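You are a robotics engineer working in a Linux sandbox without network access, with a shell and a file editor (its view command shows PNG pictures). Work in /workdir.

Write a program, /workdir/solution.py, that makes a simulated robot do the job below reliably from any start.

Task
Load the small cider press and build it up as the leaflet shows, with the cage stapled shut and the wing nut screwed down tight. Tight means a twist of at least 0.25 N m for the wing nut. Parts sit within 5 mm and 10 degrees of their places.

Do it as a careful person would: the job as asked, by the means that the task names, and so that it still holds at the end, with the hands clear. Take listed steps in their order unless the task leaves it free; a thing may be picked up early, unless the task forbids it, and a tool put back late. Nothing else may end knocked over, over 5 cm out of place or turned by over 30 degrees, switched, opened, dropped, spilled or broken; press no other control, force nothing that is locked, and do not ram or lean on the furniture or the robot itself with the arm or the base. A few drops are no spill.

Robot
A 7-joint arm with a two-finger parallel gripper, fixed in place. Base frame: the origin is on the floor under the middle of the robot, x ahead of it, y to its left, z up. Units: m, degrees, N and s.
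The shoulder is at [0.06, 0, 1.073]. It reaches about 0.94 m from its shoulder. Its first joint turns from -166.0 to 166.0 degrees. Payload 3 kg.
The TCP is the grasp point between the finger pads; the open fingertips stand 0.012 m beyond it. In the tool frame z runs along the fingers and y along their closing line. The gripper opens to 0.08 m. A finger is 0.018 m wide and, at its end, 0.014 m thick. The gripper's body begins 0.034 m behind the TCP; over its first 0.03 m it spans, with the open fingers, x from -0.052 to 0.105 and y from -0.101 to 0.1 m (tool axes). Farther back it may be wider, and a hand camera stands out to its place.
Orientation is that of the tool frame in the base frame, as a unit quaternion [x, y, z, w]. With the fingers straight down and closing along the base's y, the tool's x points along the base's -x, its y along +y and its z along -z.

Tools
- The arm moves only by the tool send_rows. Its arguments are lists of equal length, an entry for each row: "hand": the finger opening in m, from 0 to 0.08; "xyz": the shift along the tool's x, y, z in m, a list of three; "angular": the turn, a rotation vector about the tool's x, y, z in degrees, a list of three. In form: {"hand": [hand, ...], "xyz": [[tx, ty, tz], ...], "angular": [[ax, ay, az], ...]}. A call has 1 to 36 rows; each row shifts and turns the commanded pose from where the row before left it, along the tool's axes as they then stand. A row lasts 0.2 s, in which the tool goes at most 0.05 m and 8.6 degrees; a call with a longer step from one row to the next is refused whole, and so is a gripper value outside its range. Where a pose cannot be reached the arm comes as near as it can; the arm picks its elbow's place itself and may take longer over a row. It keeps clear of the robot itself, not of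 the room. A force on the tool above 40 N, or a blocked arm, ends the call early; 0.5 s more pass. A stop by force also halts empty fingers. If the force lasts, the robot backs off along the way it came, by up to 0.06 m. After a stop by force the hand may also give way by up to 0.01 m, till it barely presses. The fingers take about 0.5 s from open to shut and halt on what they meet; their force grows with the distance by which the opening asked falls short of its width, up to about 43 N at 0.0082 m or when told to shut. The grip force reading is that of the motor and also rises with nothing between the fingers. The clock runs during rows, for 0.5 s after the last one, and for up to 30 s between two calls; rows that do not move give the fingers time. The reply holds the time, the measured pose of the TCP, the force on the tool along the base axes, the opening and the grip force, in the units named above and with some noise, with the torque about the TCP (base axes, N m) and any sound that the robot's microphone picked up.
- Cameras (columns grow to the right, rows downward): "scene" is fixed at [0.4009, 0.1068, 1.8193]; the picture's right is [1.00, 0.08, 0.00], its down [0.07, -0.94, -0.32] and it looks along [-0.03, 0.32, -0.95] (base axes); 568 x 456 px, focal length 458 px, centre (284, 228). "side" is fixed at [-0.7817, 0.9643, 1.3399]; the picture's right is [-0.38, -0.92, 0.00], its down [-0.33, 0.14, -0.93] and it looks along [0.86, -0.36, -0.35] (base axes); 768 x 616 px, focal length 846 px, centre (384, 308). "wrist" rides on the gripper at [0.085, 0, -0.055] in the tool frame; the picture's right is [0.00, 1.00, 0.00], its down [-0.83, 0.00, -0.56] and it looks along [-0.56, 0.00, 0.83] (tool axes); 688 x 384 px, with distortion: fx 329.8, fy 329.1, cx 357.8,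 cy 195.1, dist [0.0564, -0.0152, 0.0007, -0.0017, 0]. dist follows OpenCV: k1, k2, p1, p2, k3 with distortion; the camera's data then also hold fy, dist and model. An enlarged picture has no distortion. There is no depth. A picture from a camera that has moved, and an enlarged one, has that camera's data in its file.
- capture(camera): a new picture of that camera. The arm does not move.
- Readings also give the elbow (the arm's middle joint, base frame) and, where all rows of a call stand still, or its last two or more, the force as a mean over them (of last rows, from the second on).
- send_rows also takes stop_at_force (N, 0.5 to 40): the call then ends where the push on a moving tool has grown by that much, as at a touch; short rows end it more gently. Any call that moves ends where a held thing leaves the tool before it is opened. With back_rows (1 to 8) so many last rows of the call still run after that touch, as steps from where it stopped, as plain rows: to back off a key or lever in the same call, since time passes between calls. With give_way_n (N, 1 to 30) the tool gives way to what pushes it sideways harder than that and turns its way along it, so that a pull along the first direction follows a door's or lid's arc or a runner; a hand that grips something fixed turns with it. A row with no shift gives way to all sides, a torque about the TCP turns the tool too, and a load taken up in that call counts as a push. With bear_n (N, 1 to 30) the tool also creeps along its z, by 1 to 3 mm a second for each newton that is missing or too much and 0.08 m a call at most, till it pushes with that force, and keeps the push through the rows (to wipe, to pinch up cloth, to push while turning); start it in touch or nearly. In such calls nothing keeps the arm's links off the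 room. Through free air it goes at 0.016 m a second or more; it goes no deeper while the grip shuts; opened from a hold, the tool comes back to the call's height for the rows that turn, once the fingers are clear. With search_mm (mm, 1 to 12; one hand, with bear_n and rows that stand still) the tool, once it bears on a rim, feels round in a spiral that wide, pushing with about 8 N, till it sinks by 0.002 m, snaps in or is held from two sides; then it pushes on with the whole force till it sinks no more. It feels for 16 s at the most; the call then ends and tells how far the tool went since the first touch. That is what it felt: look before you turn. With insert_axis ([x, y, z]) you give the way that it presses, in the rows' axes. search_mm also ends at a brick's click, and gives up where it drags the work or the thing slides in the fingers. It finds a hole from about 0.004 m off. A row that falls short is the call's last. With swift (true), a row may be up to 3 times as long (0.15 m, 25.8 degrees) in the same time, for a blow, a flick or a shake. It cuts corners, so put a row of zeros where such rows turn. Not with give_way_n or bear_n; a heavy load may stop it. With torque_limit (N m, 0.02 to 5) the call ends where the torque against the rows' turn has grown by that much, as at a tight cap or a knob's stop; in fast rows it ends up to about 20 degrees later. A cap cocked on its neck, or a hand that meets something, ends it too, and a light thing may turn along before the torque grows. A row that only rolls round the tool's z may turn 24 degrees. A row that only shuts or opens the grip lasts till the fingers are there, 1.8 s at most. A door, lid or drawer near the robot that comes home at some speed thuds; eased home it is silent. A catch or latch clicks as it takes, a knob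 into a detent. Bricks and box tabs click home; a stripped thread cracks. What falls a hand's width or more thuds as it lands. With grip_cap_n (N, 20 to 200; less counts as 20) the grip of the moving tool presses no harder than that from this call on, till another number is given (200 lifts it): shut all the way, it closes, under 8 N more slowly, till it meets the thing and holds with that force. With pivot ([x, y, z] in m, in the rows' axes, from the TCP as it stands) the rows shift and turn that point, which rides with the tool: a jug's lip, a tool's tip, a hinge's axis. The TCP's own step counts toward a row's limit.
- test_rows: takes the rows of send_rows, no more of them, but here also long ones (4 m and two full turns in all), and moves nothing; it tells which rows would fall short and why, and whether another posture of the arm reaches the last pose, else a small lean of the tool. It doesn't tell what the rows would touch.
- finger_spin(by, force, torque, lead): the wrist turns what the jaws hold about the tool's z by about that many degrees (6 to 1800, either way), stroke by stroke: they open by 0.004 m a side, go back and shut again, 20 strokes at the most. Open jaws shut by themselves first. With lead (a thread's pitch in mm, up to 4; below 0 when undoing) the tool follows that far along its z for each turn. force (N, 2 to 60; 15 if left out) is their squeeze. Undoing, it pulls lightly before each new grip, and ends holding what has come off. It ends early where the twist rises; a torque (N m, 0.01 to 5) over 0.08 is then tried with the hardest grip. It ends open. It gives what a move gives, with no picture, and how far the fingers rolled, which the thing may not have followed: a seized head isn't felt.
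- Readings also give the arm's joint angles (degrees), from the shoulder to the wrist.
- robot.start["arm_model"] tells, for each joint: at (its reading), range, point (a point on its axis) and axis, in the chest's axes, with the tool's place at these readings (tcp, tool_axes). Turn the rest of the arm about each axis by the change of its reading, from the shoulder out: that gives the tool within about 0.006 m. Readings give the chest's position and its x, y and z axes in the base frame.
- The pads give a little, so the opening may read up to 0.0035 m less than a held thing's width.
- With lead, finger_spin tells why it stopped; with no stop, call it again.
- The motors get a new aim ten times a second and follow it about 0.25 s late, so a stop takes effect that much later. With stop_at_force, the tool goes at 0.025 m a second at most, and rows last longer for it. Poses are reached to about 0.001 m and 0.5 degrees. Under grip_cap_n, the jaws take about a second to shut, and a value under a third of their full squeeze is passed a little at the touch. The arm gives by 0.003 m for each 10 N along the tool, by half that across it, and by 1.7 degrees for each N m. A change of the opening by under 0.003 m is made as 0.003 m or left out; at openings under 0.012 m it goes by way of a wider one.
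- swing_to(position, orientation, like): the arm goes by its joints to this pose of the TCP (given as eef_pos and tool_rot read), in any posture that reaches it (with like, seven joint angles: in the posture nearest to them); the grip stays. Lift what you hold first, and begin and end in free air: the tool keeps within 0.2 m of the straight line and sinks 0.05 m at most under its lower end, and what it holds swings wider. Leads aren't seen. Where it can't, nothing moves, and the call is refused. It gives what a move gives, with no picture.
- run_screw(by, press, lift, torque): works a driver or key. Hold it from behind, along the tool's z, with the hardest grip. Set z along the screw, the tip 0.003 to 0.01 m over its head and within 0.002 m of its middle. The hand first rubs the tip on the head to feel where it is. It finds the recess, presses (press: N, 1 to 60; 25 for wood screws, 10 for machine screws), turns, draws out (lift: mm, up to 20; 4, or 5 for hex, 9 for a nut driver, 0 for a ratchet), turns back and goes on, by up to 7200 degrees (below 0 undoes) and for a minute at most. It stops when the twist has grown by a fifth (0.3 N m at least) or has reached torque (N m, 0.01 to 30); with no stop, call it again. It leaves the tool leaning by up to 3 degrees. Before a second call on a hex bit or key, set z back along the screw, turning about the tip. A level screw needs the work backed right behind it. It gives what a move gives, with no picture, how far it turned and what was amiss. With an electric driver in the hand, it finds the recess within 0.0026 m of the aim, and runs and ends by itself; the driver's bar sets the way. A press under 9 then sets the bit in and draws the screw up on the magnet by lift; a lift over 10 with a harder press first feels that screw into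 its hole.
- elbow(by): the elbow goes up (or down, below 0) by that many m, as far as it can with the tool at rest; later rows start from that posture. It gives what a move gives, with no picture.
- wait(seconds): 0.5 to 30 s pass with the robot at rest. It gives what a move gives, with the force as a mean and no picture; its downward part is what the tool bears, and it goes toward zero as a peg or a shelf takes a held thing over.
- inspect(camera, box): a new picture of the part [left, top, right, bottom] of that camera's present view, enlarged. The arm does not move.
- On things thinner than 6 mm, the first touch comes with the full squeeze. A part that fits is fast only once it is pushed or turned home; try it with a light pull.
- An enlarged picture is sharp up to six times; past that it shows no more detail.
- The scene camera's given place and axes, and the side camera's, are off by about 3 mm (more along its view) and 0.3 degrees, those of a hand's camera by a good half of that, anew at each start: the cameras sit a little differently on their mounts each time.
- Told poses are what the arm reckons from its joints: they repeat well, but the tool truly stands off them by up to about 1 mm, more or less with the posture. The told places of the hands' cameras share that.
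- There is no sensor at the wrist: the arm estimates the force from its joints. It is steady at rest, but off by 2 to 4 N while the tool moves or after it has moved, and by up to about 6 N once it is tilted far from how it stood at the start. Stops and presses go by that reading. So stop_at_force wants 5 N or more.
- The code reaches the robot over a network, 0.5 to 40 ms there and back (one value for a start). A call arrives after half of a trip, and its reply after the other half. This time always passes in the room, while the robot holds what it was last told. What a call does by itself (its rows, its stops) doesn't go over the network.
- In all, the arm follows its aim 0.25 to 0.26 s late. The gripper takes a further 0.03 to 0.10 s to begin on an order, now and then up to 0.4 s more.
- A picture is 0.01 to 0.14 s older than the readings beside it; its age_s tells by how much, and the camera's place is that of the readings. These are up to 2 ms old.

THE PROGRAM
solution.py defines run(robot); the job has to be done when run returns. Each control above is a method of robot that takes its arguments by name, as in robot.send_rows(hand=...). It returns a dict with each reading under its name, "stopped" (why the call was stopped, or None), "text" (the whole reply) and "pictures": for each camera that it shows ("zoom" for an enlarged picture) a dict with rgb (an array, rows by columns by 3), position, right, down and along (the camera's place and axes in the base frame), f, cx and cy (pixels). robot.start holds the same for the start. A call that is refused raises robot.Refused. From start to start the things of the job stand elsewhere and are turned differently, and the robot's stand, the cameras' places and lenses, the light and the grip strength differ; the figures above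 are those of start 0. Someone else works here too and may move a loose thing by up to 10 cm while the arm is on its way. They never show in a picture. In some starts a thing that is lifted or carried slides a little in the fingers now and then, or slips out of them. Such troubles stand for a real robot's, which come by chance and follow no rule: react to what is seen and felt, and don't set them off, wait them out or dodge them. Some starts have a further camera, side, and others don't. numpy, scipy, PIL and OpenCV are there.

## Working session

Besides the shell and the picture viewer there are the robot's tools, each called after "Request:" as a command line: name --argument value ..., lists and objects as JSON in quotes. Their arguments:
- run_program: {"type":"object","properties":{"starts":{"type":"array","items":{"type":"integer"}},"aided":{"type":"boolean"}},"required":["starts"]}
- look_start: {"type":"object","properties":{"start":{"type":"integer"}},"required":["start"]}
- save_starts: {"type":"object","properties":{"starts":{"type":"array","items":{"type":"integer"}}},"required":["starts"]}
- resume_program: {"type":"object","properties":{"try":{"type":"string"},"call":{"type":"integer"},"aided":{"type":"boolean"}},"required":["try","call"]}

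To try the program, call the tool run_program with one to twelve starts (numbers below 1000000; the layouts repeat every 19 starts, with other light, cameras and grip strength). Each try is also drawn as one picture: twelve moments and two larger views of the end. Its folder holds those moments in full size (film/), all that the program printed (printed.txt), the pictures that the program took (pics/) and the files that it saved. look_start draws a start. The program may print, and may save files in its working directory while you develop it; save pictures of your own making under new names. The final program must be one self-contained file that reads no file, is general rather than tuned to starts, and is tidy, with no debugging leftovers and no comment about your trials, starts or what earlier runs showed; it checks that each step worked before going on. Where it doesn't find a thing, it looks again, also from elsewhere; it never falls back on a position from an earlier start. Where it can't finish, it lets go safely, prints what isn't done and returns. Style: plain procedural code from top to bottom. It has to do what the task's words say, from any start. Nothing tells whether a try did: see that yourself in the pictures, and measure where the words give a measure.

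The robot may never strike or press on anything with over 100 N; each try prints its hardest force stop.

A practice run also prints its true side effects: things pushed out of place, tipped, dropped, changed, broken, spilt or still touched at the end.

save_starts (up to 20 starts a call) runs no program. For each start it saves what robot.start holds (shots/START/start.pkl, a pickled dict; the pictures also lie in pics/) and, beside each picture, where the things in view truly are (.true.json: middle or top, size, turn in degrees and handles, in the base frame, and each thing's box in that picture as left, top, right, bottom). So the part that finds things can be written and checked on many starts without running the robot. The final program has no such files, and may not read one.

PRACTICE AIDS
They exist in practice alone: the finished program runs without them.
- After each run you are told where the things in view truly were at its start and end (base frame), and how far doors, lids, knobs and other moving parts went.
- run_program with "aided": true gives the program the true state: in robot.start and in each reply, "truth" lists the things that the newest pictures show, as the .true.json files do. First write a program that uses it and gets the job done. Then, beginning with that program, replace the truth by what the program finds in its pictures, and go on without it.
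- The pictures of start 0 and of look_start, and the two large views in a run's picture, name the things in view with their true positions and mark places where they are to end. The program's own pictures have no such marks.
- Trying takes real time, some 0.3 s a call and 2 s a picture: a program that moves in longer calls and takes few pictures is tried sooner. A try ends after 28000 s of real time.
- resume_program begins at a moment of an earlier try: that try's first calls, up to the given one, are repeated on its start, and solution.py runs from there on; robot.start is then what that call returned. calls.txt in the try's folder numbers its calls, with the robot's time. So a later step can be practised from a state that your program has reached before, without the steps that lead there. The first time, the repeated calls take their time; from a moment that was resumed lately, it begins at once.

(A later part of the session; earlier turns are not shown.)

```bash
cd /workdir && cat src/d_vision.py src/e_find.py
```

```text
# ---------------------------------------------------------------- pictures

def camera_pose(picture):
    pose = shift(*picture['position'])
    pose[:3, :3] = Rotation.from_matrix(np.c_[picture['right'], picture['down'], picture['along']]).as_matrix()
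    return pose


def make_view(w, camera, picture):
    """A picture with its camera's pose, put right by what is known of that camera's mount."""
    told = camera_pose(picture)
    view = dict(camera=camera, told=told, pose=told @ w['mount_error'][camera], f=picture['f'],
                centre=np.array([picture['cx'], picture['cy']]), rgb=picture['rgb'], hand=[],
                log=cv2.GaussianBlur(np.log(picture['rgb'].astype(np.float32) + 15), (0, 0), 0.7))
    if camera == 'wrist':
        view['tool'] = told @ inverse(w['mount'])
        view['hand'] = fingers(view['tool'], w['width'])
    return view


def project(view, points):
    local = apply(inverse(view['pose']), points)
    return view['centre'] + view['f'] * local[..., :2] / np.maximum(local[..., 2:], 1e-3)


def on_level(view, pixels, z):
    """Where the rays through some pixels meet the level z."""
    flat = (np.atleast_2d(pixels) - view['centre']) / view['f']
    rays = np.c_[flat, np.ones(len(flat))] @ view['pose'][:3, :3].T
    return view['pose'][:3, 3] + rays * (z - view['pose'][2, 3]) / np.minimum(rays[:, 2:], -1e-3)


def in_picture(view, pixels, border=3):
    return ((pixels > border) & (pixels < np.array(view['rgb'].shape[1::-1]) - border)).all(-1)


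def enlarge(w, camera, centre, width):
    """A new picture of a part of a camera's view, so many pixels wide."""
    size = np.array(w['lens'][camera]['rgb'].shape[1::-1])
    span = size * np.clip(width / size[0], 1 / 6, 1)
    corner = np.clip(centre - span / 2, 0, size - span)
    reply = w['robot'].inspect(camera=camera, box=[int(round(v)) for v in (*corner, *(corner + span))])
    return make_view(w, camera, reply['pictures']['zoom'])


def wrist_view(w, points=None, border=25):
    """A picture from the wrist, enlarged about some points if given."""
    lens = w['lens']['wrist']
    size = np.array(lens['rgb'].shape[1::-1])
    if points is None:
        return enlarge(w, 'wrist', size / 2, size[0])
    whole = dict(pose=w['tool'] @ w['mount'], f=lens['f'], centre=np.array([lens['cx'], lens['cy']]))
    pixels = np.clip(project(whole, points), 0, size)
    low, high = pixels.min(0) - border, pixels.max(0) + border
    return enlarge(w, 'wrist', (low + high) / 2, ((high - low) / size).max() * size[0])


def scene_view(w, points):
    """One sharp picture of the part of the scene camera's view that holds the points, joined from enlarged ones."""
    lens = w['lens']['scene']
    size = np.array(lens['rgb'].shape[1::-1])
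    whole = dict(pose=camera_pose(lens), f=lens['f'], centre=np.array([lens['cx'], lens['cy']]))
    pixels = np.clip(project(whole, points), 0, size)
    low, high = pixels.min(0), pixels.max(0)
    scale = (lens['position'][2] - BENCH) / lens['f'] / MM
    span = size / scale
    centre = (whole['centre'] - low) * scale
    joined = np.zeros((*((high - low) * scale).astype(int)[::-1], 3), np.uint8)
    columns, rows = (np.linspace(a + s / 2, b - s / 2, int(np.ceil((b - a) / (0.96 * s)))) for a, b, s in zip(low, high, span))
    for x in columns:
        for y in rows:
            tile = enlarge(w, 'scene', np.array([x, y]), span[0])
            k = lens['f'] * scale / tile['f']
            warp = np.c_[k * np.eye(2), centre - 0.5 - k * (tile['centre'] - 0.5)]
            cv2.warpAffine(tile['rgb'], warp, joined.shape[1::-1], joined, borderMode=cv2.BORDER_TRANSPARENT)
    return make_view(w, 'scene', dict(lens, rgb=joined, f=lens['f'] * scale, cx=centre[0], cy=centre[1]))


# ---------------------------------------------------------------- fitting shapes to edges

def hidden(points, eye, shape, pose):
    """Which points a shape hides from the eye."""
    back = inverse(pose)
    points, eye = apply(back, points), apply(back, eye)
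    rays = unit(eye - points)
    near = np.linalg.norm(np.cross(shape['middle'] - points, rays), axis=1) < shape['radius']
    out = np.zeros(len(points), bool)
    if near.any():
        slope = rays[near] @ shape['planes'][:, :3].T
        slope[np.abs(slope) < 1e-9] = 1e-9
        meet = -(points[near] @ shape['planes'][:, :3].T + shape['planes'][:, 3] + 1e-4) / slope
        enter = np.maximum.reduceat(np.where(slope < 0, meet, 0), shape['first'], axis=1)
        leave = np.minimum.reduceat(np.where(slope > 0, meet, 9), shape['first'], axis=1)
        out[near] = (np.maximum(enter, 0) < leave).any(1)
    return out


def seen_edges(view, shape, pose, others=(), most=700):
    """The edge samples of a shape that a view shows: points, pixels, normals in the picture, and which lie on an outline."""
    eye = view['pose'][:3, 3]
    rays = unit(apply(inverse(pose), eye) - shape['points'])
    left, right = (shape['left'] * rays).sum(1) > 0, (shape['right'] * rays).sum(1) > 0
    index = np.flatnonzero(((left ^ right) | (shape['sharp'] & left)) & (np.abs((shape['along'] * rays).sum(1)) < 0.9))
    index = index[in_picture(view, project(view, apply(pose, shape['points'][index])))]
    index = index[::1 + len(index) // most]
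    for other, other_pose in [(shape, pose), *others]:
        index = index[~hidden(apply(pose, shape['points'][index]), eye, other, other_pose)]
    points = apply(pose, shape['points'][index])
    pixels = project(view, points)
    along = unit(project(view, points + 1e-4 * shape['along'][index] @ pose[:3, :3].T) - pixels)
    return points, pixels, along[:, ::-1] * [-1, 1], (left ^ right)[index]


def nearest_edges(view, pixels, normals, spread):
    """Along each normal, the offset to the picture's nearest strong edge, and its strength from 0 to 1."""
    offsets = np.arange(-2.5 * spread - 1, 2.5 * spread + 1.01, 0.5)
    profile = 0
    for aside in (-1.5, 0, 1.5):
        places = (pixels + aside * normals[:, ::-1] * [-1, 1] - 0.5)[:, None] + offsets[:, None] * normals[:, None]
        profile = profile + cv2.remap(view['log'], places.astype(np.float32), None, cv2.INTER_LINEAR, borderMode=cv2.BORDER_REPLICATE) / 3
    slope = np.linalg.norm(profile[:, 2:] - profile[:, :-2], axis=2)
    before, here, after = slope[:, :-2], slope[:, 1:-1], slope[:, 2:]
    offsets = offsets[2:-2] + 0.25 * (before - after) / np.minimum(before - 2 * here + after, -1e-6)
    peaks = here * ((here >= before) & (here > after))
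    best = np.arange(len(pixels)), (peaks ** 2 / (peaks ** 2 + 0.15 ** 2) * np.exp(-0.5 * (offsets / spread) ** 2)).argmax(1)
    return offsets[best] * (peaks[best] > 0), peaks[best] ** 2 / (peaks[best] ** 2 + 0.06 ** 2)


def pixels_per_mm(view, point):
    return view['f'] * MM / np.linalg.norm(point - view['pose'][:3, 3])


def edge_terms(view, shape, pose, others, spread):
    """Edge points, the pixels that each goes along its normal per m that it moves, its offset and its weight."""
    points, pixels, normals, _ = seen_edges(view, shape, pose, others)
    if not len(points):
        return points, points, np.zeros(0), np.zeros(0)
    spread = max(1.3, spread * pixels_per_mm(view, points.mean(0)))
    offsets, strength = nearest_edges(view, pixels, normals, spread)
    local = apply(inverse(view['pose']), points)
    slopes = np.c_[normals, -(normals * local[:, :2]).sum(1) / local[:, 2]] * view['f'] / local[:, 2:]
    return points, slopes @ view['pose'][:3, :3].T, offsets, strength / (1 + (2 * offsets / spread) ** 2)


def motion_terms(points, slopes, frame):
    """Pixels per mm of shift and per degree of turn about the axes of a frame."""
    axes = frame[:3, :3]
    return np.c_[slopes @ axes * MM, np.radians(np.cross(points - frame[:3, 3], slopes) @ axes)]


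def nudge(change):
    return shift(*(change[:3] * MM)) @ turn(*change[3:])


ON_BENCH = np.array([30, 30, 0.01, 0.01, 0.01, 30])
SPREADS = (3, 2, 1.5, 1, 0.7, 0.5, 0.5)


def fit_motion(view, bodies, frame, freedom, others=(), spreads=SPREADS):
    """The motion that lays some bodies together on to the edges of a picture.

    The freedom tells how far they may shift (mm) and turn (degrees) along the
    axes of the frame, and the spreads how far (mm) edges are sought in each round.
    """
    motion, total, stiffness = np.eye(4), np.zeros(6), 4 / np.asarray(freedom, float) ** 2
    for spread in spreads:
        matrix, vector = np.diag(stiffness), -stiffness * total
        moved = [(shape, motion @ pose) for shape, pose in bodies]
        for i, (shape, pose) in enumerate(moved):
            points, slopes, offsets, weights = edge_terms(view, shape, pose, [*moved[:i], *moved[i + 1:], *others, *view['hand']], spread)
            terms = motion_terms(points, slopes, motion @ frame)
            matrix, vector = matrix + terms.T @ (terms * weights[:, None]), vector + terms.T @ (weights * offsets)
        change = np.linalg.solve(matrix, vector) * (1.3 if spread > 1 else 1)
        motion, total = motion @ frame @ nudge(change) @ inverse(frame), total + change
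    return motion


def fit(view, shape, pose, others=(), freedom=None, spreads=SPREADS):
    """The pose near a given one at which a shape lies on the edges of a picture."""
    if freedom is None:
        freedom = ON_BENCH + np.array([0, 0, 0.2, 2, 2, 0]) * (shape is SHAPES['nut'] and tilt_of(pose) > 20)
    return fit_motion(view, [(shape, pose)], shift(*apply(pose, shape['middle'])), freedom, others, spreads) @ pose


def edge_support(view, shape, pose, others=()):
    """From 0 to 1, how well a picture bears out a shape's outlines at a pose."""
    points, pixels, normals, outline = seen_edges(view, shape, pose, [*others, *view['hand']])
    if not outline.any():
        return 0.0
    tolerance = max(1.3, 0.6 * pixels_per_mm(view, points.mean(0)))
    offsets, strength = nearest_edges(view, pixels[outline], normals[outline], 1.5 * tolerance)
    return float((strength * np.exp(-0.5 * (offsets / tolerance) ** 2)).sum() / max(outline.sum(), 40))


def calibrate(views, press):
    """Fit the error of a camera's mount together with the place of the press. Returns both."""
    error, total = np.eye(4), np.zeros(12)
    stiffness = 10 / np.array([2, 2, 2, 0.2, 0.2, 0.2, *ON_BENCH]) ** 2
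    for spread in (6, 5, 4, 3, 3, 2, 2, 1.5, 1.5, 1, 1, 1, 0.7, 0.7):
        matrix, vector = np.diag(stiffness), -stiffness * total
        for view in views:
            view['pose'] = view['told'] @ error
            points, slopes, offsets, weights = edge_terms(view, SHAPES['press'], press, view['hand'], spread)
            terms = np.c_[-motion_terms(points, slopes, view['pose']), motion_terms(points, slopes, press)]
            matrix, vector = matrix + terms.T @ (terms * weights[:, None]), vector + terms.T @ (weights * offsets)
        change = np.linalg.solve(matrix, vector)
        error, press, total = error @ nudge(change[:6]), press @ nudge(change[6:]), total + change
    return error, press


# ---------------------------------------------------------------- finding things

# Log red/green, log green/blue and log green of each thing against the bench's wood: the mean and the spread.
COLOURS = {
    'press': ((0.75, -0.1, -0.8), (0.25, 0.12, 0.5)), 'plate': ((0.73, -0.12, -0.75), (0.22, 0.1, 0.4)),
    'leaflet': ((-0.19, -0.22, 0.5), (0.07, 0.08, 0.5)), 'nut': ((-0.2, -0.25, -1.1), (0.11, 0.13, 0.5)),
    'bundle': ((-0.02, 0.25, 0.42), (0.06, 0.07, 0.35)), 'cage': ((0.12, 0.13, -0.2), (0.08, 0.13, 0.5)),
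    'block': ((0.21, 0.09, -0.3), (0.07, 0.09, 0.35)), 'board': ((0.065, 0.14, 0.1), (0.06, 0.06, 0.45)),
    'holder': ((0, 0.125, 0.47), (0.05, 0.06, 0.3)), 'staple': ((0, 0.55, 0.5), (0.1, 0.15, 0.5)),
    'bench': ((0, 0.02, 0), (0.08, 0.08, 0.6)), 'iron': ((-0.2, -0.25, -1.15), (0.15, 0.18, 0.6)),
}
# How a part that has fallen over may lie: the direction of its frame that then points down.
DOWNS = dict(bundle=[(0, -1, 0), (0, 1, 0)], cage=[(0, 1, 0), (0, -1, 0)], staple=[(1, 0, 0), (0, 1, 0)],
             board=[(0, 0, 1), (0, 0.73, 0.68), (0, -0.92, 0.4)], block=[(1, 0, 0), (0, 1, 0)], plate=[(0, 0, 1), (1, 0, 0)],
             nut=[(0.3, 1, 0), (0, 1, 0), (-0.3, 1, 0), (0, 0.67, 0.74)])
FARTHEST = 1.02  # nothing farther from the robot's middle could be reached
SYMMETRY = dict(plate=10, nut=180, block=180, holder=180, staple=180)


def likeness(view, kind):
    """From 0 to 1, how much each pixel has the colour of a kind of thing."""
    if 'tones' not in view:
        tones = view['log'] @ np.float32([[1, 0, 0], [-1, 1, 1], [0, -1, 0]])
        some = tones[::4, ::4].reshape(-1, 3)
        wood = some[(some[:, 0] > 0) & (some[:, 0] < 0.4) & (some[:, 1] > 0.12) & (some[:, 1] < 0.45)]
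        view['tones'] = tones - np.median(wood if len(wood) > 50 else some, axis=0)
    mean, spread = np.float32(COLOURS[kind])
    return np.exp(-0.5 * (((view['tones'] - mean) / spread) ** 2).sum(2))


def bench_mask(view):
    """The hull of the largest wooden face in a picture."""
    wood = cv2.morphologyEx((likeness(view, 'bench') > 0.3).astype(np.uint8), cv2.MORPH_OPEN, np.ones((7, 7)))
    outlines = cv2.findContours(wood, cv2.RETR_EXTERNAL, cv2.CHAIN_APPROX_SIMPLE)[0]
    if view['camera'] == 'wrist' or not outlines:
        return np.ones_like(wood)
    return cv2.dilate(cv2.fillConvexPoly(wood * 0, cv2.convexHull(max(outlines, key=cv2.contourArea)), 1), np.ones((15, 15)))


def silhouette(view, bodies):
    mask = np.zeros(view['rgb'].shape[:2], np.uint8)
    for shape, pose in bodies:
        for solid in shape['solids']:
            cv2.fillConvexPoly(mask, cv2.convexHull(np.clip(project(view, apply(pose, solid)), -9999, 9999).astype(np.int32)), 1)
    return mask > 0


def sample(image, pixels):
    return cv2.remap(image, (pixels - 0.5).astype(np.float32), None, cv2.INTER_LINEAR)


def edge_field(view):
    """The direction of the edges as a doubled angle, near 1 in length where they are strong."""
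    if 'field' not in view:
        slope = (cv2.Sobel(view['log'], -1, 1, 0) + 1j * cv2.Sobel(view['log'], -1, 0, 1)) / 8
        field = (slope ** 2).sum(2) / ((np.abs(slope) ** 2).sum(2) + 0.045 ** 2)
        blur = 1.3 * max(1, pixels_per_mm(view, on_level(view, view['centre'], BENCH + 0.03)[0]))
        view['field'] = cv2.GaussianBlur(np.dstack([field.real, field.imag]).astype(np.float32), (0, 0), blur)
    return view['field']


def grid(reach, step):
    line = np.arange(-reach, reach + step / 2, step)
    return np.stack([*np.meshgrid(line, line), np.zeros((len(line), len(line)))], axis=2)


def shifts_within(reach, step):
    return grid(reach, step).reshape(-1, 3)


def colour_spots(view, kind, centre, reach, others, count, height=None):
    """The places on the bench, about a centre, that have most of a thing's colour."""
    shape, step = SHAPES[kind], 4 * MM
    points = grid(reach, step) + [*centre[:2], BENCH + (0.7 * shape['high'][2] if height is None else height)]
    free, pixels = bench_mask(view) * ~silhouette(view, [*others, *view['hand']]), project(view, points)
    colour, edges = (cv2.GaussianBlur(sample(image * free, pixels), (0, 0), 0.25 * shape['radius'] / step)
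                     for image in (likeness(view, kind), np.linalg.norm(edge_field(view), axis=2) ** 2))
    amount = colour * np.sqrt(edges) * (np.linalg.norm(points[..., :2], axis=2) < FARTHEST)
    spots = []
    while len(spots) < count and amount.max() > 0.01:
        spots.append(points.reshape(-1, 3)[amount.argmax()])
        amount[np.linalg.norm(points - spots[-1], axis=2) < 0.7 * shape['radius']] = 0
    return spots


def match_edges(view, shape, poses, shifts, others=(), count=1):
    """Of all the poses with all the shifts, the few that lay most of a shape's edges on the picture's."""
    found, covered = [], silhouette(view, [*others, *view['hand']]).astype(np.float32)
    for pose in poses:
        points, _, normals, outline = seen_edges(view, shape, pose, most=220)
        if len(points) > 10:
            pixels = project(view, shifts[:, None] + points)
            doubled = np.c_[normals[:, 0] ** 2 - normals[:, 1] ** 2, 2 * normals.prod(1)] * (0.5 + outline[:, None])
            field = sample(edge_field(view), pixels) * (1 - sample(covered, pixels))[..., None]
            marks = np.einsum('spk,pk->s', field, doubled) / (0.5 + outline).sum()
            found.append((marks.max(), shift(*shifts[marks.argmax()]) @ pose))
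    return [pose for _, pose in sorted(found, key=lambda f: -f[0])[:count]]


def evidence(view, kind, pose, others=()):
    """From 0 to 1, how well a picture bears out a thing at a pose, by its outlines and its colour."""
    shape = SHAPES[kind]
    whole = silhouette(view, [(shape, pose)])
    seen = whole & ~silhouette(view, [*others, *view['hand']])
    if seen.sum() < max(30, 0.3 * whole.sum()):
        return 0.0
    mark = edge_support(view, shape, pose, others) * min(1, likeness(view, kind)[seen].mean() / 0.4)
    if kind == 'cage':
        eyes = apply(pose, np.vstack([level(circle(5.4, x, EYE_Y, 12), EYE_TOP) for x in (-EYE_X, EYE_X)]) * MM)
        mark *= 0.6 + sample(likeness(view, 'iron'), project(view, eyes)[None]).mean()
    return mark


def search(view, kind, centre, reach, others, downs):
    """Where a thing of a kind most likely lies on the bench about a centre, in one of some attitudes: (evidence, pose)."""
    shape = SHAPES[kind]
    shifts = shifts_within(0.45 * shape['radius'] + 0.006, 2.5 * MM)
    best = 0.0, None
    for spot in colour_spots(view, kind, centre, reach, others, 5):
        for down in downs:
            upright = down[2] < -0.9
            turns = np.arange(0, SYMMETRY.get(kind, 360) if upright or kind == 'block' else 360, np.clip(0.4 / shape['radius'], 6, 10))
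            poses = [shift(*spot[:2], BENCH) @ turn(z=angle) @ resting(kind, down) for angle in turns]
            poses = [fit(view, shape, pose, others) for pose in match_edges(view, shape, poses, shifts, others, 3)]
            if kind == 'cage' and upright and poses:
                poses += [fit(view, shape, poses[0] @ turn(z=angle), others) for angle in SLAT_ANGLES[[2, 3, 5, 6]]]
            found = [(evidence(view, kind, pose, others) * (1 if upright else 0.95), pose)
                     for pose in poses if clearance([(shape, pose)], others, 0) > -0.006]
            best = max([best, *found], key=lambda f: f[0])
        if best[0] > 0.6:
            break
    return best


def find_parts(view, kinds, centre, reach, others, least, fallen_too):
    """Find things of these kinds. The surest are taken first, so that they don't distract from the rest."""
    found, missing = [], list(kinds)
    for needed in np.arange(0.5, least - 0.01, -0.1):
        for kind in list(missing):
            downs = [UPRIGHT] * (kind != 'staple') + DOWNS.get(kind, []) * fallen_too
            mark, pose = search(view, kind, centre, reach, others + [body(thing) for thing in found], downs)
            if mark > needed:
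                found.append(dict(kind=kind, pose=pose))
                missing.remove(kind)
    return found


def find_press(view, chain, centre, reach):
    """The press by its red tray, with its spout on the robot's side; None if the picture doesn't show it."""
    shape = SHAPES['press']
    for spot in colour_spots(view, 'press', centre, reach, [], 1, FLOOR * MM):
        poses = [shift(*spot[:2], BENCH) @ turn(z=angle) for angle in bearing(chain, spot)[0] - 90 + np.arange(-88, 89, 4)]
        pose = match_edges(view, shape, poses, shifts_within(0.02, 2.5 * MM))[0]
        pose = fit(view, shape, pose)
        if evidence(view, 'press', pose) > 0.2:
            return pose
    return None


def find_leaflet(view, press):
    """The leaflet that stands behind the press: (evidence, pose)."""
    shape, paper = SHAPES['leaflet'], cv2.GaussianBlur(likeness(view, 'leaflet'), (0, 0), 2)
    along, up = np.linspace(-0.2, 0.2, 30), np.linspace(0.05, 0.6, 8)
    inside = np.vstack([level(np.c_[along, 0 * along + 0.006], 0.012), *[np.outer(up, [0, 0.135, 0.27]) + [x, 0, 0] for x in (-0.203, 0.203)]])
    outside = np.vstack([level(np.c_[along, 0 * along - 0.008], 0), *[np.outer(up, [0, 0.135, 0.27]) + [x, 0, 0] for x in (-0.219, 0.219)]])
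    shifts = grid(0.3, 5 * MM)[40:100].reshape(-1, 3) @ press[:3, :3].T
    found = []
    for angle in range(-30, 31, 2):
        pose = press @ shift(y=0.2) @ turn(z=angle)
        marks = sum(sign * sample(paper, project(view, shifts[:, None] + apply(pose, points))).mean(1)
                    for sign, points in ((1, inside), (-1, outside)))
        found.append((marks.max(), shift(*shifts[marks.argmax()]) @ pose))
    mark, pose = max(found, key=lambda f: f[0])
    return mark, fit(view, shape, pose, spreads=(4, 3, 2))
```

```bash
cd /workdir && cat src/f_plan.py
```

```text
# ---------------------------------------------------------------- choosing grasps

ORDER = ('bundle', 'cage', 'staple', 'board', 'block', 'plate', 'nut')

# Where the parts go in the press: x and z in mm; a second one goes opposite the first.
PLACES = dict(bundle=(0, FLOOR), cage=(0, FLOOR), staple=(EYE_X, FLOOR + EYE_TOP), board=(0, FLOOR + 62),
              block=(19.1, FLOOR + 94), plate=(0, FLOOR + 114), nut=(0, FLOOR + 145))
COUNTS = dict(bundle=2, cage=2, staple=2, board=2, block=2, plate=1, nut=1)

# The way into the press, as offsets (mm) from the place. The hand stops at the first and looks, and goes straight down from the last.
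# A cage half pushes its bundle home, and comes down well clear of the tray's rib.
WAYS_IN = dict(
    bundle=[(0, 6, 28), (0, 3, 14), (0, 0, 9)],
    cage=[(0, 7, 24), (0, 5, 16), (0, -3, 15), (0, -3, 7), (0, 2, 6.5)],
    staple=[(0, 0, 30), (0, 0, 24)],
    board=[(0, 4, 42), (0, 0, 34)],
    block=[(0, 0, 16), (0, 0, 9)],
    plate=[(0, 0, 57), (0, 0, 51)],
    nut=[(0, 0, 22), (0, 0, 16)])

# Where the fingers can hold a part: the point (mm), the direction of the pads' faces, the width (mm) and a cost.
HOLDS = dict(
    bundle=[((0, 31, 52), 0, 46, 0)] + [((x, 30.5, 56), 0, 45, 0.3) for x in (-19, 19)],
    cage=[((*spun(np.array([0, 61.2]), a), 86), a, 9, abs(a) / 40) for a in SLAT_ANGLES[1:-1]],
    staple=[((0, 0, 16), 0, 28, 0), ((0, 0, 22.5), 90, 10, 0.5)],
    board=[((x, 25, 32), 0, 14, abs(x) / 50) for x in (-32, -19.3, 0, 19.3, 32)] + [((0, 25, 44.7), 90, 16, 3)],
    block=[((0, y, 19.5), 90, 18, abs(y) / 50) for y in (-38, -30, -21, 0, 21, 30, 38)],
    plate=[((0, 0, 22.5), a, 28, 0) for a in range(0, 180, 20)],
    nut=[((0, 0, 16), 0, 26, 0), ((0, 0, 19), 90, 58, 1.5)])
# The same for a part that has fallen over: a point between the pads (mm), the line that they close along, and the width (mm).
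PINCHES = dict(
    bundle=[],
    cage=[((*spun(np.array([0, 61.2]), a), z), (*spun(np.array([0, 1]), a), 0), 8) for a in SLAT_ANGLES[[0, -1]] for z in (38, 52)],
    staple=[((0, 0, 15), (0, 1, 0), 28), ((0, 4, 18), (1, 0, 0), 10)],
    board=[((x, 30, 6), (0, 1, 0), 47) for x in (-15, 0, 15)] + [((0, 47, 6), (0, 0, 1), 12)],
    block=[((0, y, 10), line, width) for y in (-39, 0, 39) for line, width in (((1, 0, 0), 18), ((0, 0, 1), 20))],
    plate=[((0, 0, 4), (*line, 0), 56) for line in circle(1, corners=12)[:6]] + [((0, 20, 4), (0, 0, 1), 8)],
    nut=[((0, 0, 19), (1, 0, 0), 58)] + [((x, 0, 19), (0, 0, 1), 22) for x in (-23, 23)])
LEANS = (0, 9, -9, 17, -17, 24, -24, 31, -31, 38, -38, 45, -45, 52, 60)
TIPS = [(0, angle) for angle in (0, 4, -4, 8, -8, 12, -12)]
SKEWS = TIPS[:5] + [(angle, 0) for angle in (20, -20, 35, -35, 48, -48, 58, -58)]
FIRST_ROLL, LAST_ROLL = -135, 45  # of the last joint, in screwing


def places_of(w, kind):
    x, z = PLACES[kind]
    return [w['press']['pose'] @ turn(z=180 * side) @ shift(x * MM, 0, z * MM) for side in range(COUNTS[kind])]


def free_places(w, kind):
    taken = [middle_of(thing) for thing in w['things'] if thing['kind'] == kind and thing.get('placed')]
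    return [place for place in places_of(w, kind)
            if all(np.linalg.norm(apply(place, SHAPES[kind]['middle']) - point) > 0.015 for point in taken)]


def loose(w, kinds=ORDER):
    return [thing for thing in w['things'] if thing['kind'] in kinds and not thing.get('placed')]


def in_press(w, thing):
    return np.linalg.norm((middle_of(thing) - w['press']['pose'][:3, 3])[:2]) < 0.082


def on_bench(w, thing):
    return not in_press(w, thing) and (thing['kind'] != 'staple' or fallen(thing))


def twins(kind, pose):
    """The poses in which a part does the same in the press."""
    return [pose @ turn(z=angle) for angle in range(0, 360, 30 if kind in ('plate', 'nut') else SYMMETRY.get(kind, 360))]


def upright_grasps(kind):
    """The grasps of a standing part, in its frame. A long part should be seen along its longer side."""
    for (point, yaw, width, cost), flip, lean in product(HOLDS[kind], (0, 180), LEANS):
        pose = tool_pose(np.array(point) * MM, yaw + flip, lean)
        behind = max(0, (pose[:3, 3] - SHAPES[kind]['middle']) @ turn(z=yaw + flip)[:3, 0]) * dict(cage=1, block=0.2).get(kind, 0)
        yield dict(pose=pose, width=width * MM, lean=lean, down=UPRIGHT, later=0, cost=cost + abs(lean) / 70 + 0.15 * (lean < 0) + behind / 0.008)


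def bench_room(tool, opening):
    """How much the hand at a pose has to spare above the bench."""
    return min(lowest([(HAND, tool)]) - 0.006, lowest(fingers(tool, opening)) - 0.0008)


def better_attitudes(kind, down):
    """The (cost, down) of the attitudes in which a fallen part is best let go: upright, or tilted so that it comes upright.

    A block on its side has to be stood on end first.
    """
    if kind == 'staple':
        return []
    middle, corners = SHAPES[kind]['middle'], SHAPES[kind]['corners']
    foot = cv2.convexHull(np.float32(corners[corners[:, 2] < MM, :2]))
    tilted = [(angle / 30, (*np.tan(np.radians(angle)) * side, -1)) for angle in (15, 30, 45, 55, 65) for side in circle(1, corners=12)]
    tilted = [(cost, line) for cost, line in tilted if cv2.pointPolygonTest(foot, middle[:2] + middle[2] * np.array(line[:2]), True) > MM]
    return [(0, UPRIGHT), *tilted] + [(2, (0, side, 0)) for side in (1, -1) if kind == 'block' and abs(down[1]) < 0.5]


def fallen_grasps(kind, down):
    """The grasps of a fallen part, each with the best attitude in which it can be set down again."""
    lying, attitudes = raised(resting(kind, down), BENCH), better_attitudes(kind, down)
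    for (point, line, width), flip, lean in product(PINCHES[kind], (1, -1), LEANS):
        point, line = apply(lying, np.array(point) * MM), flip * lying[:3, :3] @ line
        if abs(line[2]) < 0.45:
            tool = tool_pose(point, np.degrees(np.arctan2(line[0], -line[1]))) @ turn(x=-np.degrees(np.arcsin(line[2])))
            tool = tool @ shift(z=min(0, bench_room(tool @ turn(y=lean), width * MM + 0.008) - 0.0008) / -tool[2, 2]) @ turn(y=lean)
            x, _, z = apply(inverse(tool), point)
            if abs(x) < 0.008 and z < 0.0095:
                pose = inverse(lying) @ tool
                usable = ((cost, new) for cost, new in attitudes if bench_room(raised(resting(kind, new), BENCH) @ pose, width * MM + 0.006) > 0.001)
                later, new = next(usable, (6, down))
                yield dict(pose=pose, width=width * MM, lean=lean, down=new, later=later,
                           cost=abs(lean) / 140 + (180 - tilt_of(pose)) / 60 + np.hypot(x, z) / 0.015)


def grasps_of(w, thing):
    """The grasps of a part as it lies, the cheapest first."""
    kind, key = thing['kind'], (thing['kind'], *down_of(thing).round(1) * fallen(thing))
    if key not in w['grasps']:
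        grasps = fallen_grasps(kind, down_of(thing)) if fallen(thing) else upright_grasps(kind)
        grasps = [g for g in grasps if clearance(gripper(g['pose'], g['width'] + 0.005), [(SHAPES[kind], np.eye(4))]) > 0.0004]
        w['grasps'][key] = sorted(grasps, key=lambda grasp: grasp['cost'])
    return w['grasps'][key]


def column_room(bodies, obstacles, least, most):
    """The least gap, up to most, that some bodies have on a way straight up; it stops at one under the least."""
    for height in (0, 0.02, 0.05, 0.09, 0.01, 0.035, 0.07, 0.12):
        most = clearance([(shape, raised(pose, height)) for shape, pose in bodies], obstacles, most)
        if most < least:
            break
    return most


def tightness(w, tool, opening, obstacles):
    """0 where the arm has ample room to come straight down to a pose, more where it has less, and infinite where it can't."""
    if bench_room(tool, opening) < 0:
        return np.inf
    stretches = [wrist_distance(w['chain'], raised(tool, height)) for height in (0, 0.1, 0.2)]
    if max(stretches[:2]) > REACH:
        return np.inf
    hand_room = column_room([(HAND, tool)], obstacles, 0.003, 0.009)
    if hand_room < 0.003:
        return np.inf
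    finger_room = column_room(fingers(tool, opening), obstacles, 0.0006, 0.003)
    joints = posture(w['chain'], tool)
    arm_room = 0 if joints is None else arm_clearance(w['chain'], joints, obstacles, 0.02)
    if finger_room < 0.0006 or arm_room < 0.005:
        return np.inf
    above = posture(w['chain'], raised(tool, 0.07))
    if above is None or abs(above[6] - joints[6]) > 45:
        return np.inf
    return ((0.009 - hand_room) / 0.004 + (0.003 - finger_room) / 0.002 + (0.02 - arm_room) / 0.01
            + max(0, max(stretches) - 0.69) / 0.03 + max(0, 25 - joints[5]) / 12 + max(0, abs(joints[6] + 45) - 140) / 30)


def way_out(w, thing, pose, tool, width):
    """The level shift that a part needs before it can be lifted straight up, or None."""
    if not on_bench(w, thing):
        return np.zeros(3)
    obstacles, part = obstacles_of(w, [thing]), [(SHAPES[thing['kind']], pose)]
    least = min(clearance([(part[0][0], raised(pose, 0.002))], obstacles, 0.002), 0.002) - 0.0005
    if column_room([(part[0][0], raised(pose, 0.004))], obstacles, least, 0.002) >= least:
        return np.zeros(3)
    outward = bearing_from(w['press']['pose'], apply(pose, part[0][0]['middle']))
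    for length in (0.01, 0.02, 0.035):
        for angle in (0, 40, -40, 80, -80):
            aside = length * turn(z=outward + angle)[:3, 0]
            if max(wrist_distance(w['chain'], shift(*aside) @ raised(tool, height)) for height in (0, 0.1)) > REACH:
                continue
            ways = [[(shape, shift(*(share * aside + [0, 0, 0.002])) @ p) for shape, p in part + gripper(tool, width)] for share in (0.3, 0.65, 1)]
            if all(clearance(bodies, obstacles, 0.002) >= least for bodies in ways) and column_room(ways[-1], obstacles, 0.003, 0.003) >= 0.003:
                return aside
    return None


def bearing_from(pose, point):
    return np.degrees(np.arctan2(point[1] - pose[1, 3], point[0] - pose[0, 3]))


def gripped(thing, grasp, skew):
    """A part's pose once the fingers have closed on it, turning and tipping it by the two angles of the skew."""
    tool = thing['pose'] @ grasp['pose']
    tip = turn(*skew[1] * np.cross(tool[:3, 1], [0, 0, 1]))
    return shift(*tool[:3, 3]) @ turn(z=skew[0]) @ tip @ shift(*-tool[:3, 3]) @ thing['pose']


def tool_for(pick):
    tool = gripped(pick['thing'], pick['grasp'], pick['skew']) @ pick['grasp']['pose']
    return raised(tool, max(0, -bench_room(tool, pick['opening'])))


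def cost_of_skew(skew):
    return abs(skew[0]) / 12 + abs(skew[1]) / 3


def pick_option(w, thing, grasp, skew=(0, 0)):
    """How to pick a part up by a grasp, or None."""
    tool = gripped(thing, grasp, skew) @ grasp['pose']
    if wrist_distance(w['chain'], tool) > REACH:
        return None
    pose, obstacles = gripped(thing, grasp, (skew[0], 0)), obstacles_of(w, [thing])
    angle = np.radians(abs(skew[0]) + abs(skew[1]))
    for spare, cost in ((0.014, 0), (0.006, 0.6)):
        opening = max(grasp['width'] / np.cos(angle) + 0.02 * np.tan(angle) + spare, 0.014)
        if opening > 0.08 or clearance(gripper(tool, opening), [body(thing)], 0.002) < 0.0003:
            continue
        cost += tightness(w, tool, opening, obstacles) + cost_of_skew(skew)
        swept = [(SHAPES[thing['kind']], gripped(thing, grasp, (share * skew[0], 0))) for share in (0.33, 0.67, 1) if skew[0]]
        if np.isfinite(cost) and clearance(swept, obstacles, 0.002) >= 0.002:
            aside = way_out(w, thing, pose, tool, grasp['width'])
            if aside is not None:
                return dict(thing=thing, grasp=grasp, skew=skew, opening=opening, aside=aside, cost=cost + grasp['cost'])
    return None


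def release_opening(width):
    return max(width + 0.004, 0.013)


def set_down_pose(w, kind, place):
    """Where a part is let go: a little off the tray's rib. The second bundle leaves room for a finger beside the first."""
    offset = dict(bundle=0.8, cage=0.7, board=0.5).get(kind, 0) * MM
    for first in w['things']:
        if kind == first['kind'] == 'bundle' and first.get('placed'):
            ends = apply(inverse(place) @ first['pose'], [[-0.025, 0, 0], [0.025, 0, 0]])
            offset = np.clip(0.0032 + ends[:, 1].max(), 0.001, 0.005)
    return place @ shift(y=offset)


def cost_of_placing(w, thing, grasp, goal):
    """How tight it is to put a part at a goal in the press by a grasp."""
    kind, obstacles, opening = thing['kind'], obstacles_of(w, [thing]), release_opening(grasp['width'])
    pose = set_down_pose(w, kind, goal)
    cost = tightness(w, pose @ grasp['pose'], opening, obstacles)
    aside = pose @ shift(y=WAYS_IN[kind][0][1] * MM, z=0.01)
    return max(cost, tightness(w, aside @ grasp['pose'], grasp['width'], obstacles)) if np.isfinite(cost) else cost


def best_goal(w, thing, grasp, places, start):
    """The cheapest (cost, goal) at which a part, coming from the tool pose start, can be put into one of the places."""
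    kind, best = thing['kind'], (np.inf, None)
    for goal in (twin for place in places for twin in twins(kind, place)):
        cost = cost_of_placing(w, thing, grasp, goal)
        if cost < best[0]:
            tool = set_down_pose(w, kind, goal) @ grasp['pose']
            turning = abs(state_of(w['chain'], tool, posture(w['chain'], tool))[3] - start[3]) / PER_DEGREE
            cost += turning / 600 + turning ** 2 * abs(grasp['lean']) / 1.5e6
            best = min(best, (cost, goal), key=lambda b: b[0])
    return best


def plan_direct(w, things, places, skews=((0, 0),)):
    """The best way to take one of some parts straight to one of the places, or None."""
    best, choices = None, [(skew, grasp, thing) for thing in things for skew in skews[:1 if fallen(thing) else None] for grasp in grasps_of(w, thing)]
    for skew, grasp, thing in sorted(choices, key=lambda c: cost_of_skew(c[0]) + c[1]['cost']):
        if best and grasp['cost'] + cost_of_skew(skew) + 0.3 >= best['cost']:
            break
        pick = pick_option(w, thing, grasp, skew)
        if pick and (best is None or pick['cost'] < best['cost']):
            tool = tool_for(pick)
            pick['cost'] += best_goal(w, thing, grasp, places, state_of(w['chain'], tool, posture(w['chain'], tool)))[0]
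            if pick['cost'] < (best['cost'] if best else np.inf):
                best = pick
    return best


def best_pick(w, thing, enough=0.0):
    """The best way to pick a part up and set it down elsewhere, or None; the search ends at one that costs no more than enough."""
    best = None
    for skew, grasp in product(SKEWS[:1 if fallen(thing) else None], grasps_of(w, thing)):
        if best is None or enough < best['cost'] > grasp['cost'] + grasp['later'] + cost_of_skew(skew):
            pick = pick_option(w, thing, grasp, skew)
            if pick and (best is None or pick['cost'] + grasp['later'] < best['cost']):
                best = dict(pick, cost=pick['cost'] + grasp['later'])
    return best


def best_placings(w, thing, places):
    """The few cheapest (cost, grasp) for putting a part into the press, or for righting it, wherever it comes from."""
    found = []
    for grasp in grasps_of(w, thing):
        if len(found) > 3 and grasp['cost'] > found[3][0]:
            break
        costs = [cost_of_placing(w, thing, grasp, twin) for place in places for twin in twins(thing['kind'], place)[::3 if thing['kind'] in ('plate', 'nut') else 1]]
        cost = grasp['cost'] + min(costs + [3 + grasp['later']] * (fallen(thing) and grasp['later'] < 6))
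        found = sorted(found + [(cost, grasp)] * bool(np.isfinite(cost)), key=lambda f: f[0])
    return [(cost, grasp) for cost, grasp in found[:4] if cost < found[0][0] + 1]


def built_up_to(w, kind):
    """The world as it will be when it is the turn of a kind of part."""
    done = ORDER[:ORDER.index(kind)]
    things = [thing for thing in w['things'] if thing['kind'] not in done]
    return dict(w, things=things + [dict(kind=k, pose=place, placed=True) for k in done for place in places_of(w, k)])


def spot_on_bench(w, thing, grasp):
    """A free pose on the bench at which a part can be set down by a grasp, and from which it is well taken on; or None."""
    kind, shape, chain = thing['kind'], SHAPES[thing['kind']], w['chain']
    rest = resting(kind, grasp['down'])
    settled = rest if tilt_of(rest) > 70 else resting(kind, UPRIGHT)
    later, obstacles = built_up_to(w, kind), obstacles_of(w, [thing])
    later['things'] = [other for other in later['things'] if other is not thing]
    placings = best_placings(later, dict(kind=kind, pose=settled), free_places(w, kind))
    tool = w['tool'] if thing is w['held'] else thing['pose'] @ grasp['pose']
    yaw = twist_and_lean(tool)[0] - twist_and_lean(rest @ grasp['pose'])[0]
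    choices = []
    for point in shifts_within(0.6, 0.035) + w['press']['pose'][:3, 3]:
        radius, from_press = bearing(chain, point)[1], np.linalg.norm(point - w['press']['pose'][:3, 3])
        if 0.42 < radius < 0.76 and from_press > 0.2 and cv2.pointPolygonTest(w['bench'], point[:2], True) > shape['radius'] - 0.02:
            cost = 3 * np.linalg.norm(point[:2] - tool[:2, 3]) + 4 * abs(radius - 0.58)
            choices += [(cost + abs(wrap(angle)) / 200, shift(*point) @ turn(z=yaw + angle)) for angle in range(0, 360, 20)]
    best = np.inf, None
    for cost, spot in sorted(choices, key=lambda c: c[0]):
        if cost > best[0] - 1:
            break
        if clearance([(shape, spot @ settled)], obstacles, 0.035) >= 0.035:
            cost += tightness(w, spot @ rest @ grasp['pose'], grasp['width'] + 0.006, obstacles)
            if cost < best[0]:
                picks = [(placing - g['cost'], pick_option(later, dict(kind=kind, pose=spot @ settled), g)) for placing, g in placings]
                cost += min([placing + pick['cost'] - placings[0][0] for placing, pick in picks if pick], default=np.inf)
                best = min(best, (cost, spot @ rest), key=lambda c: c[0])
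    return best[1]
```

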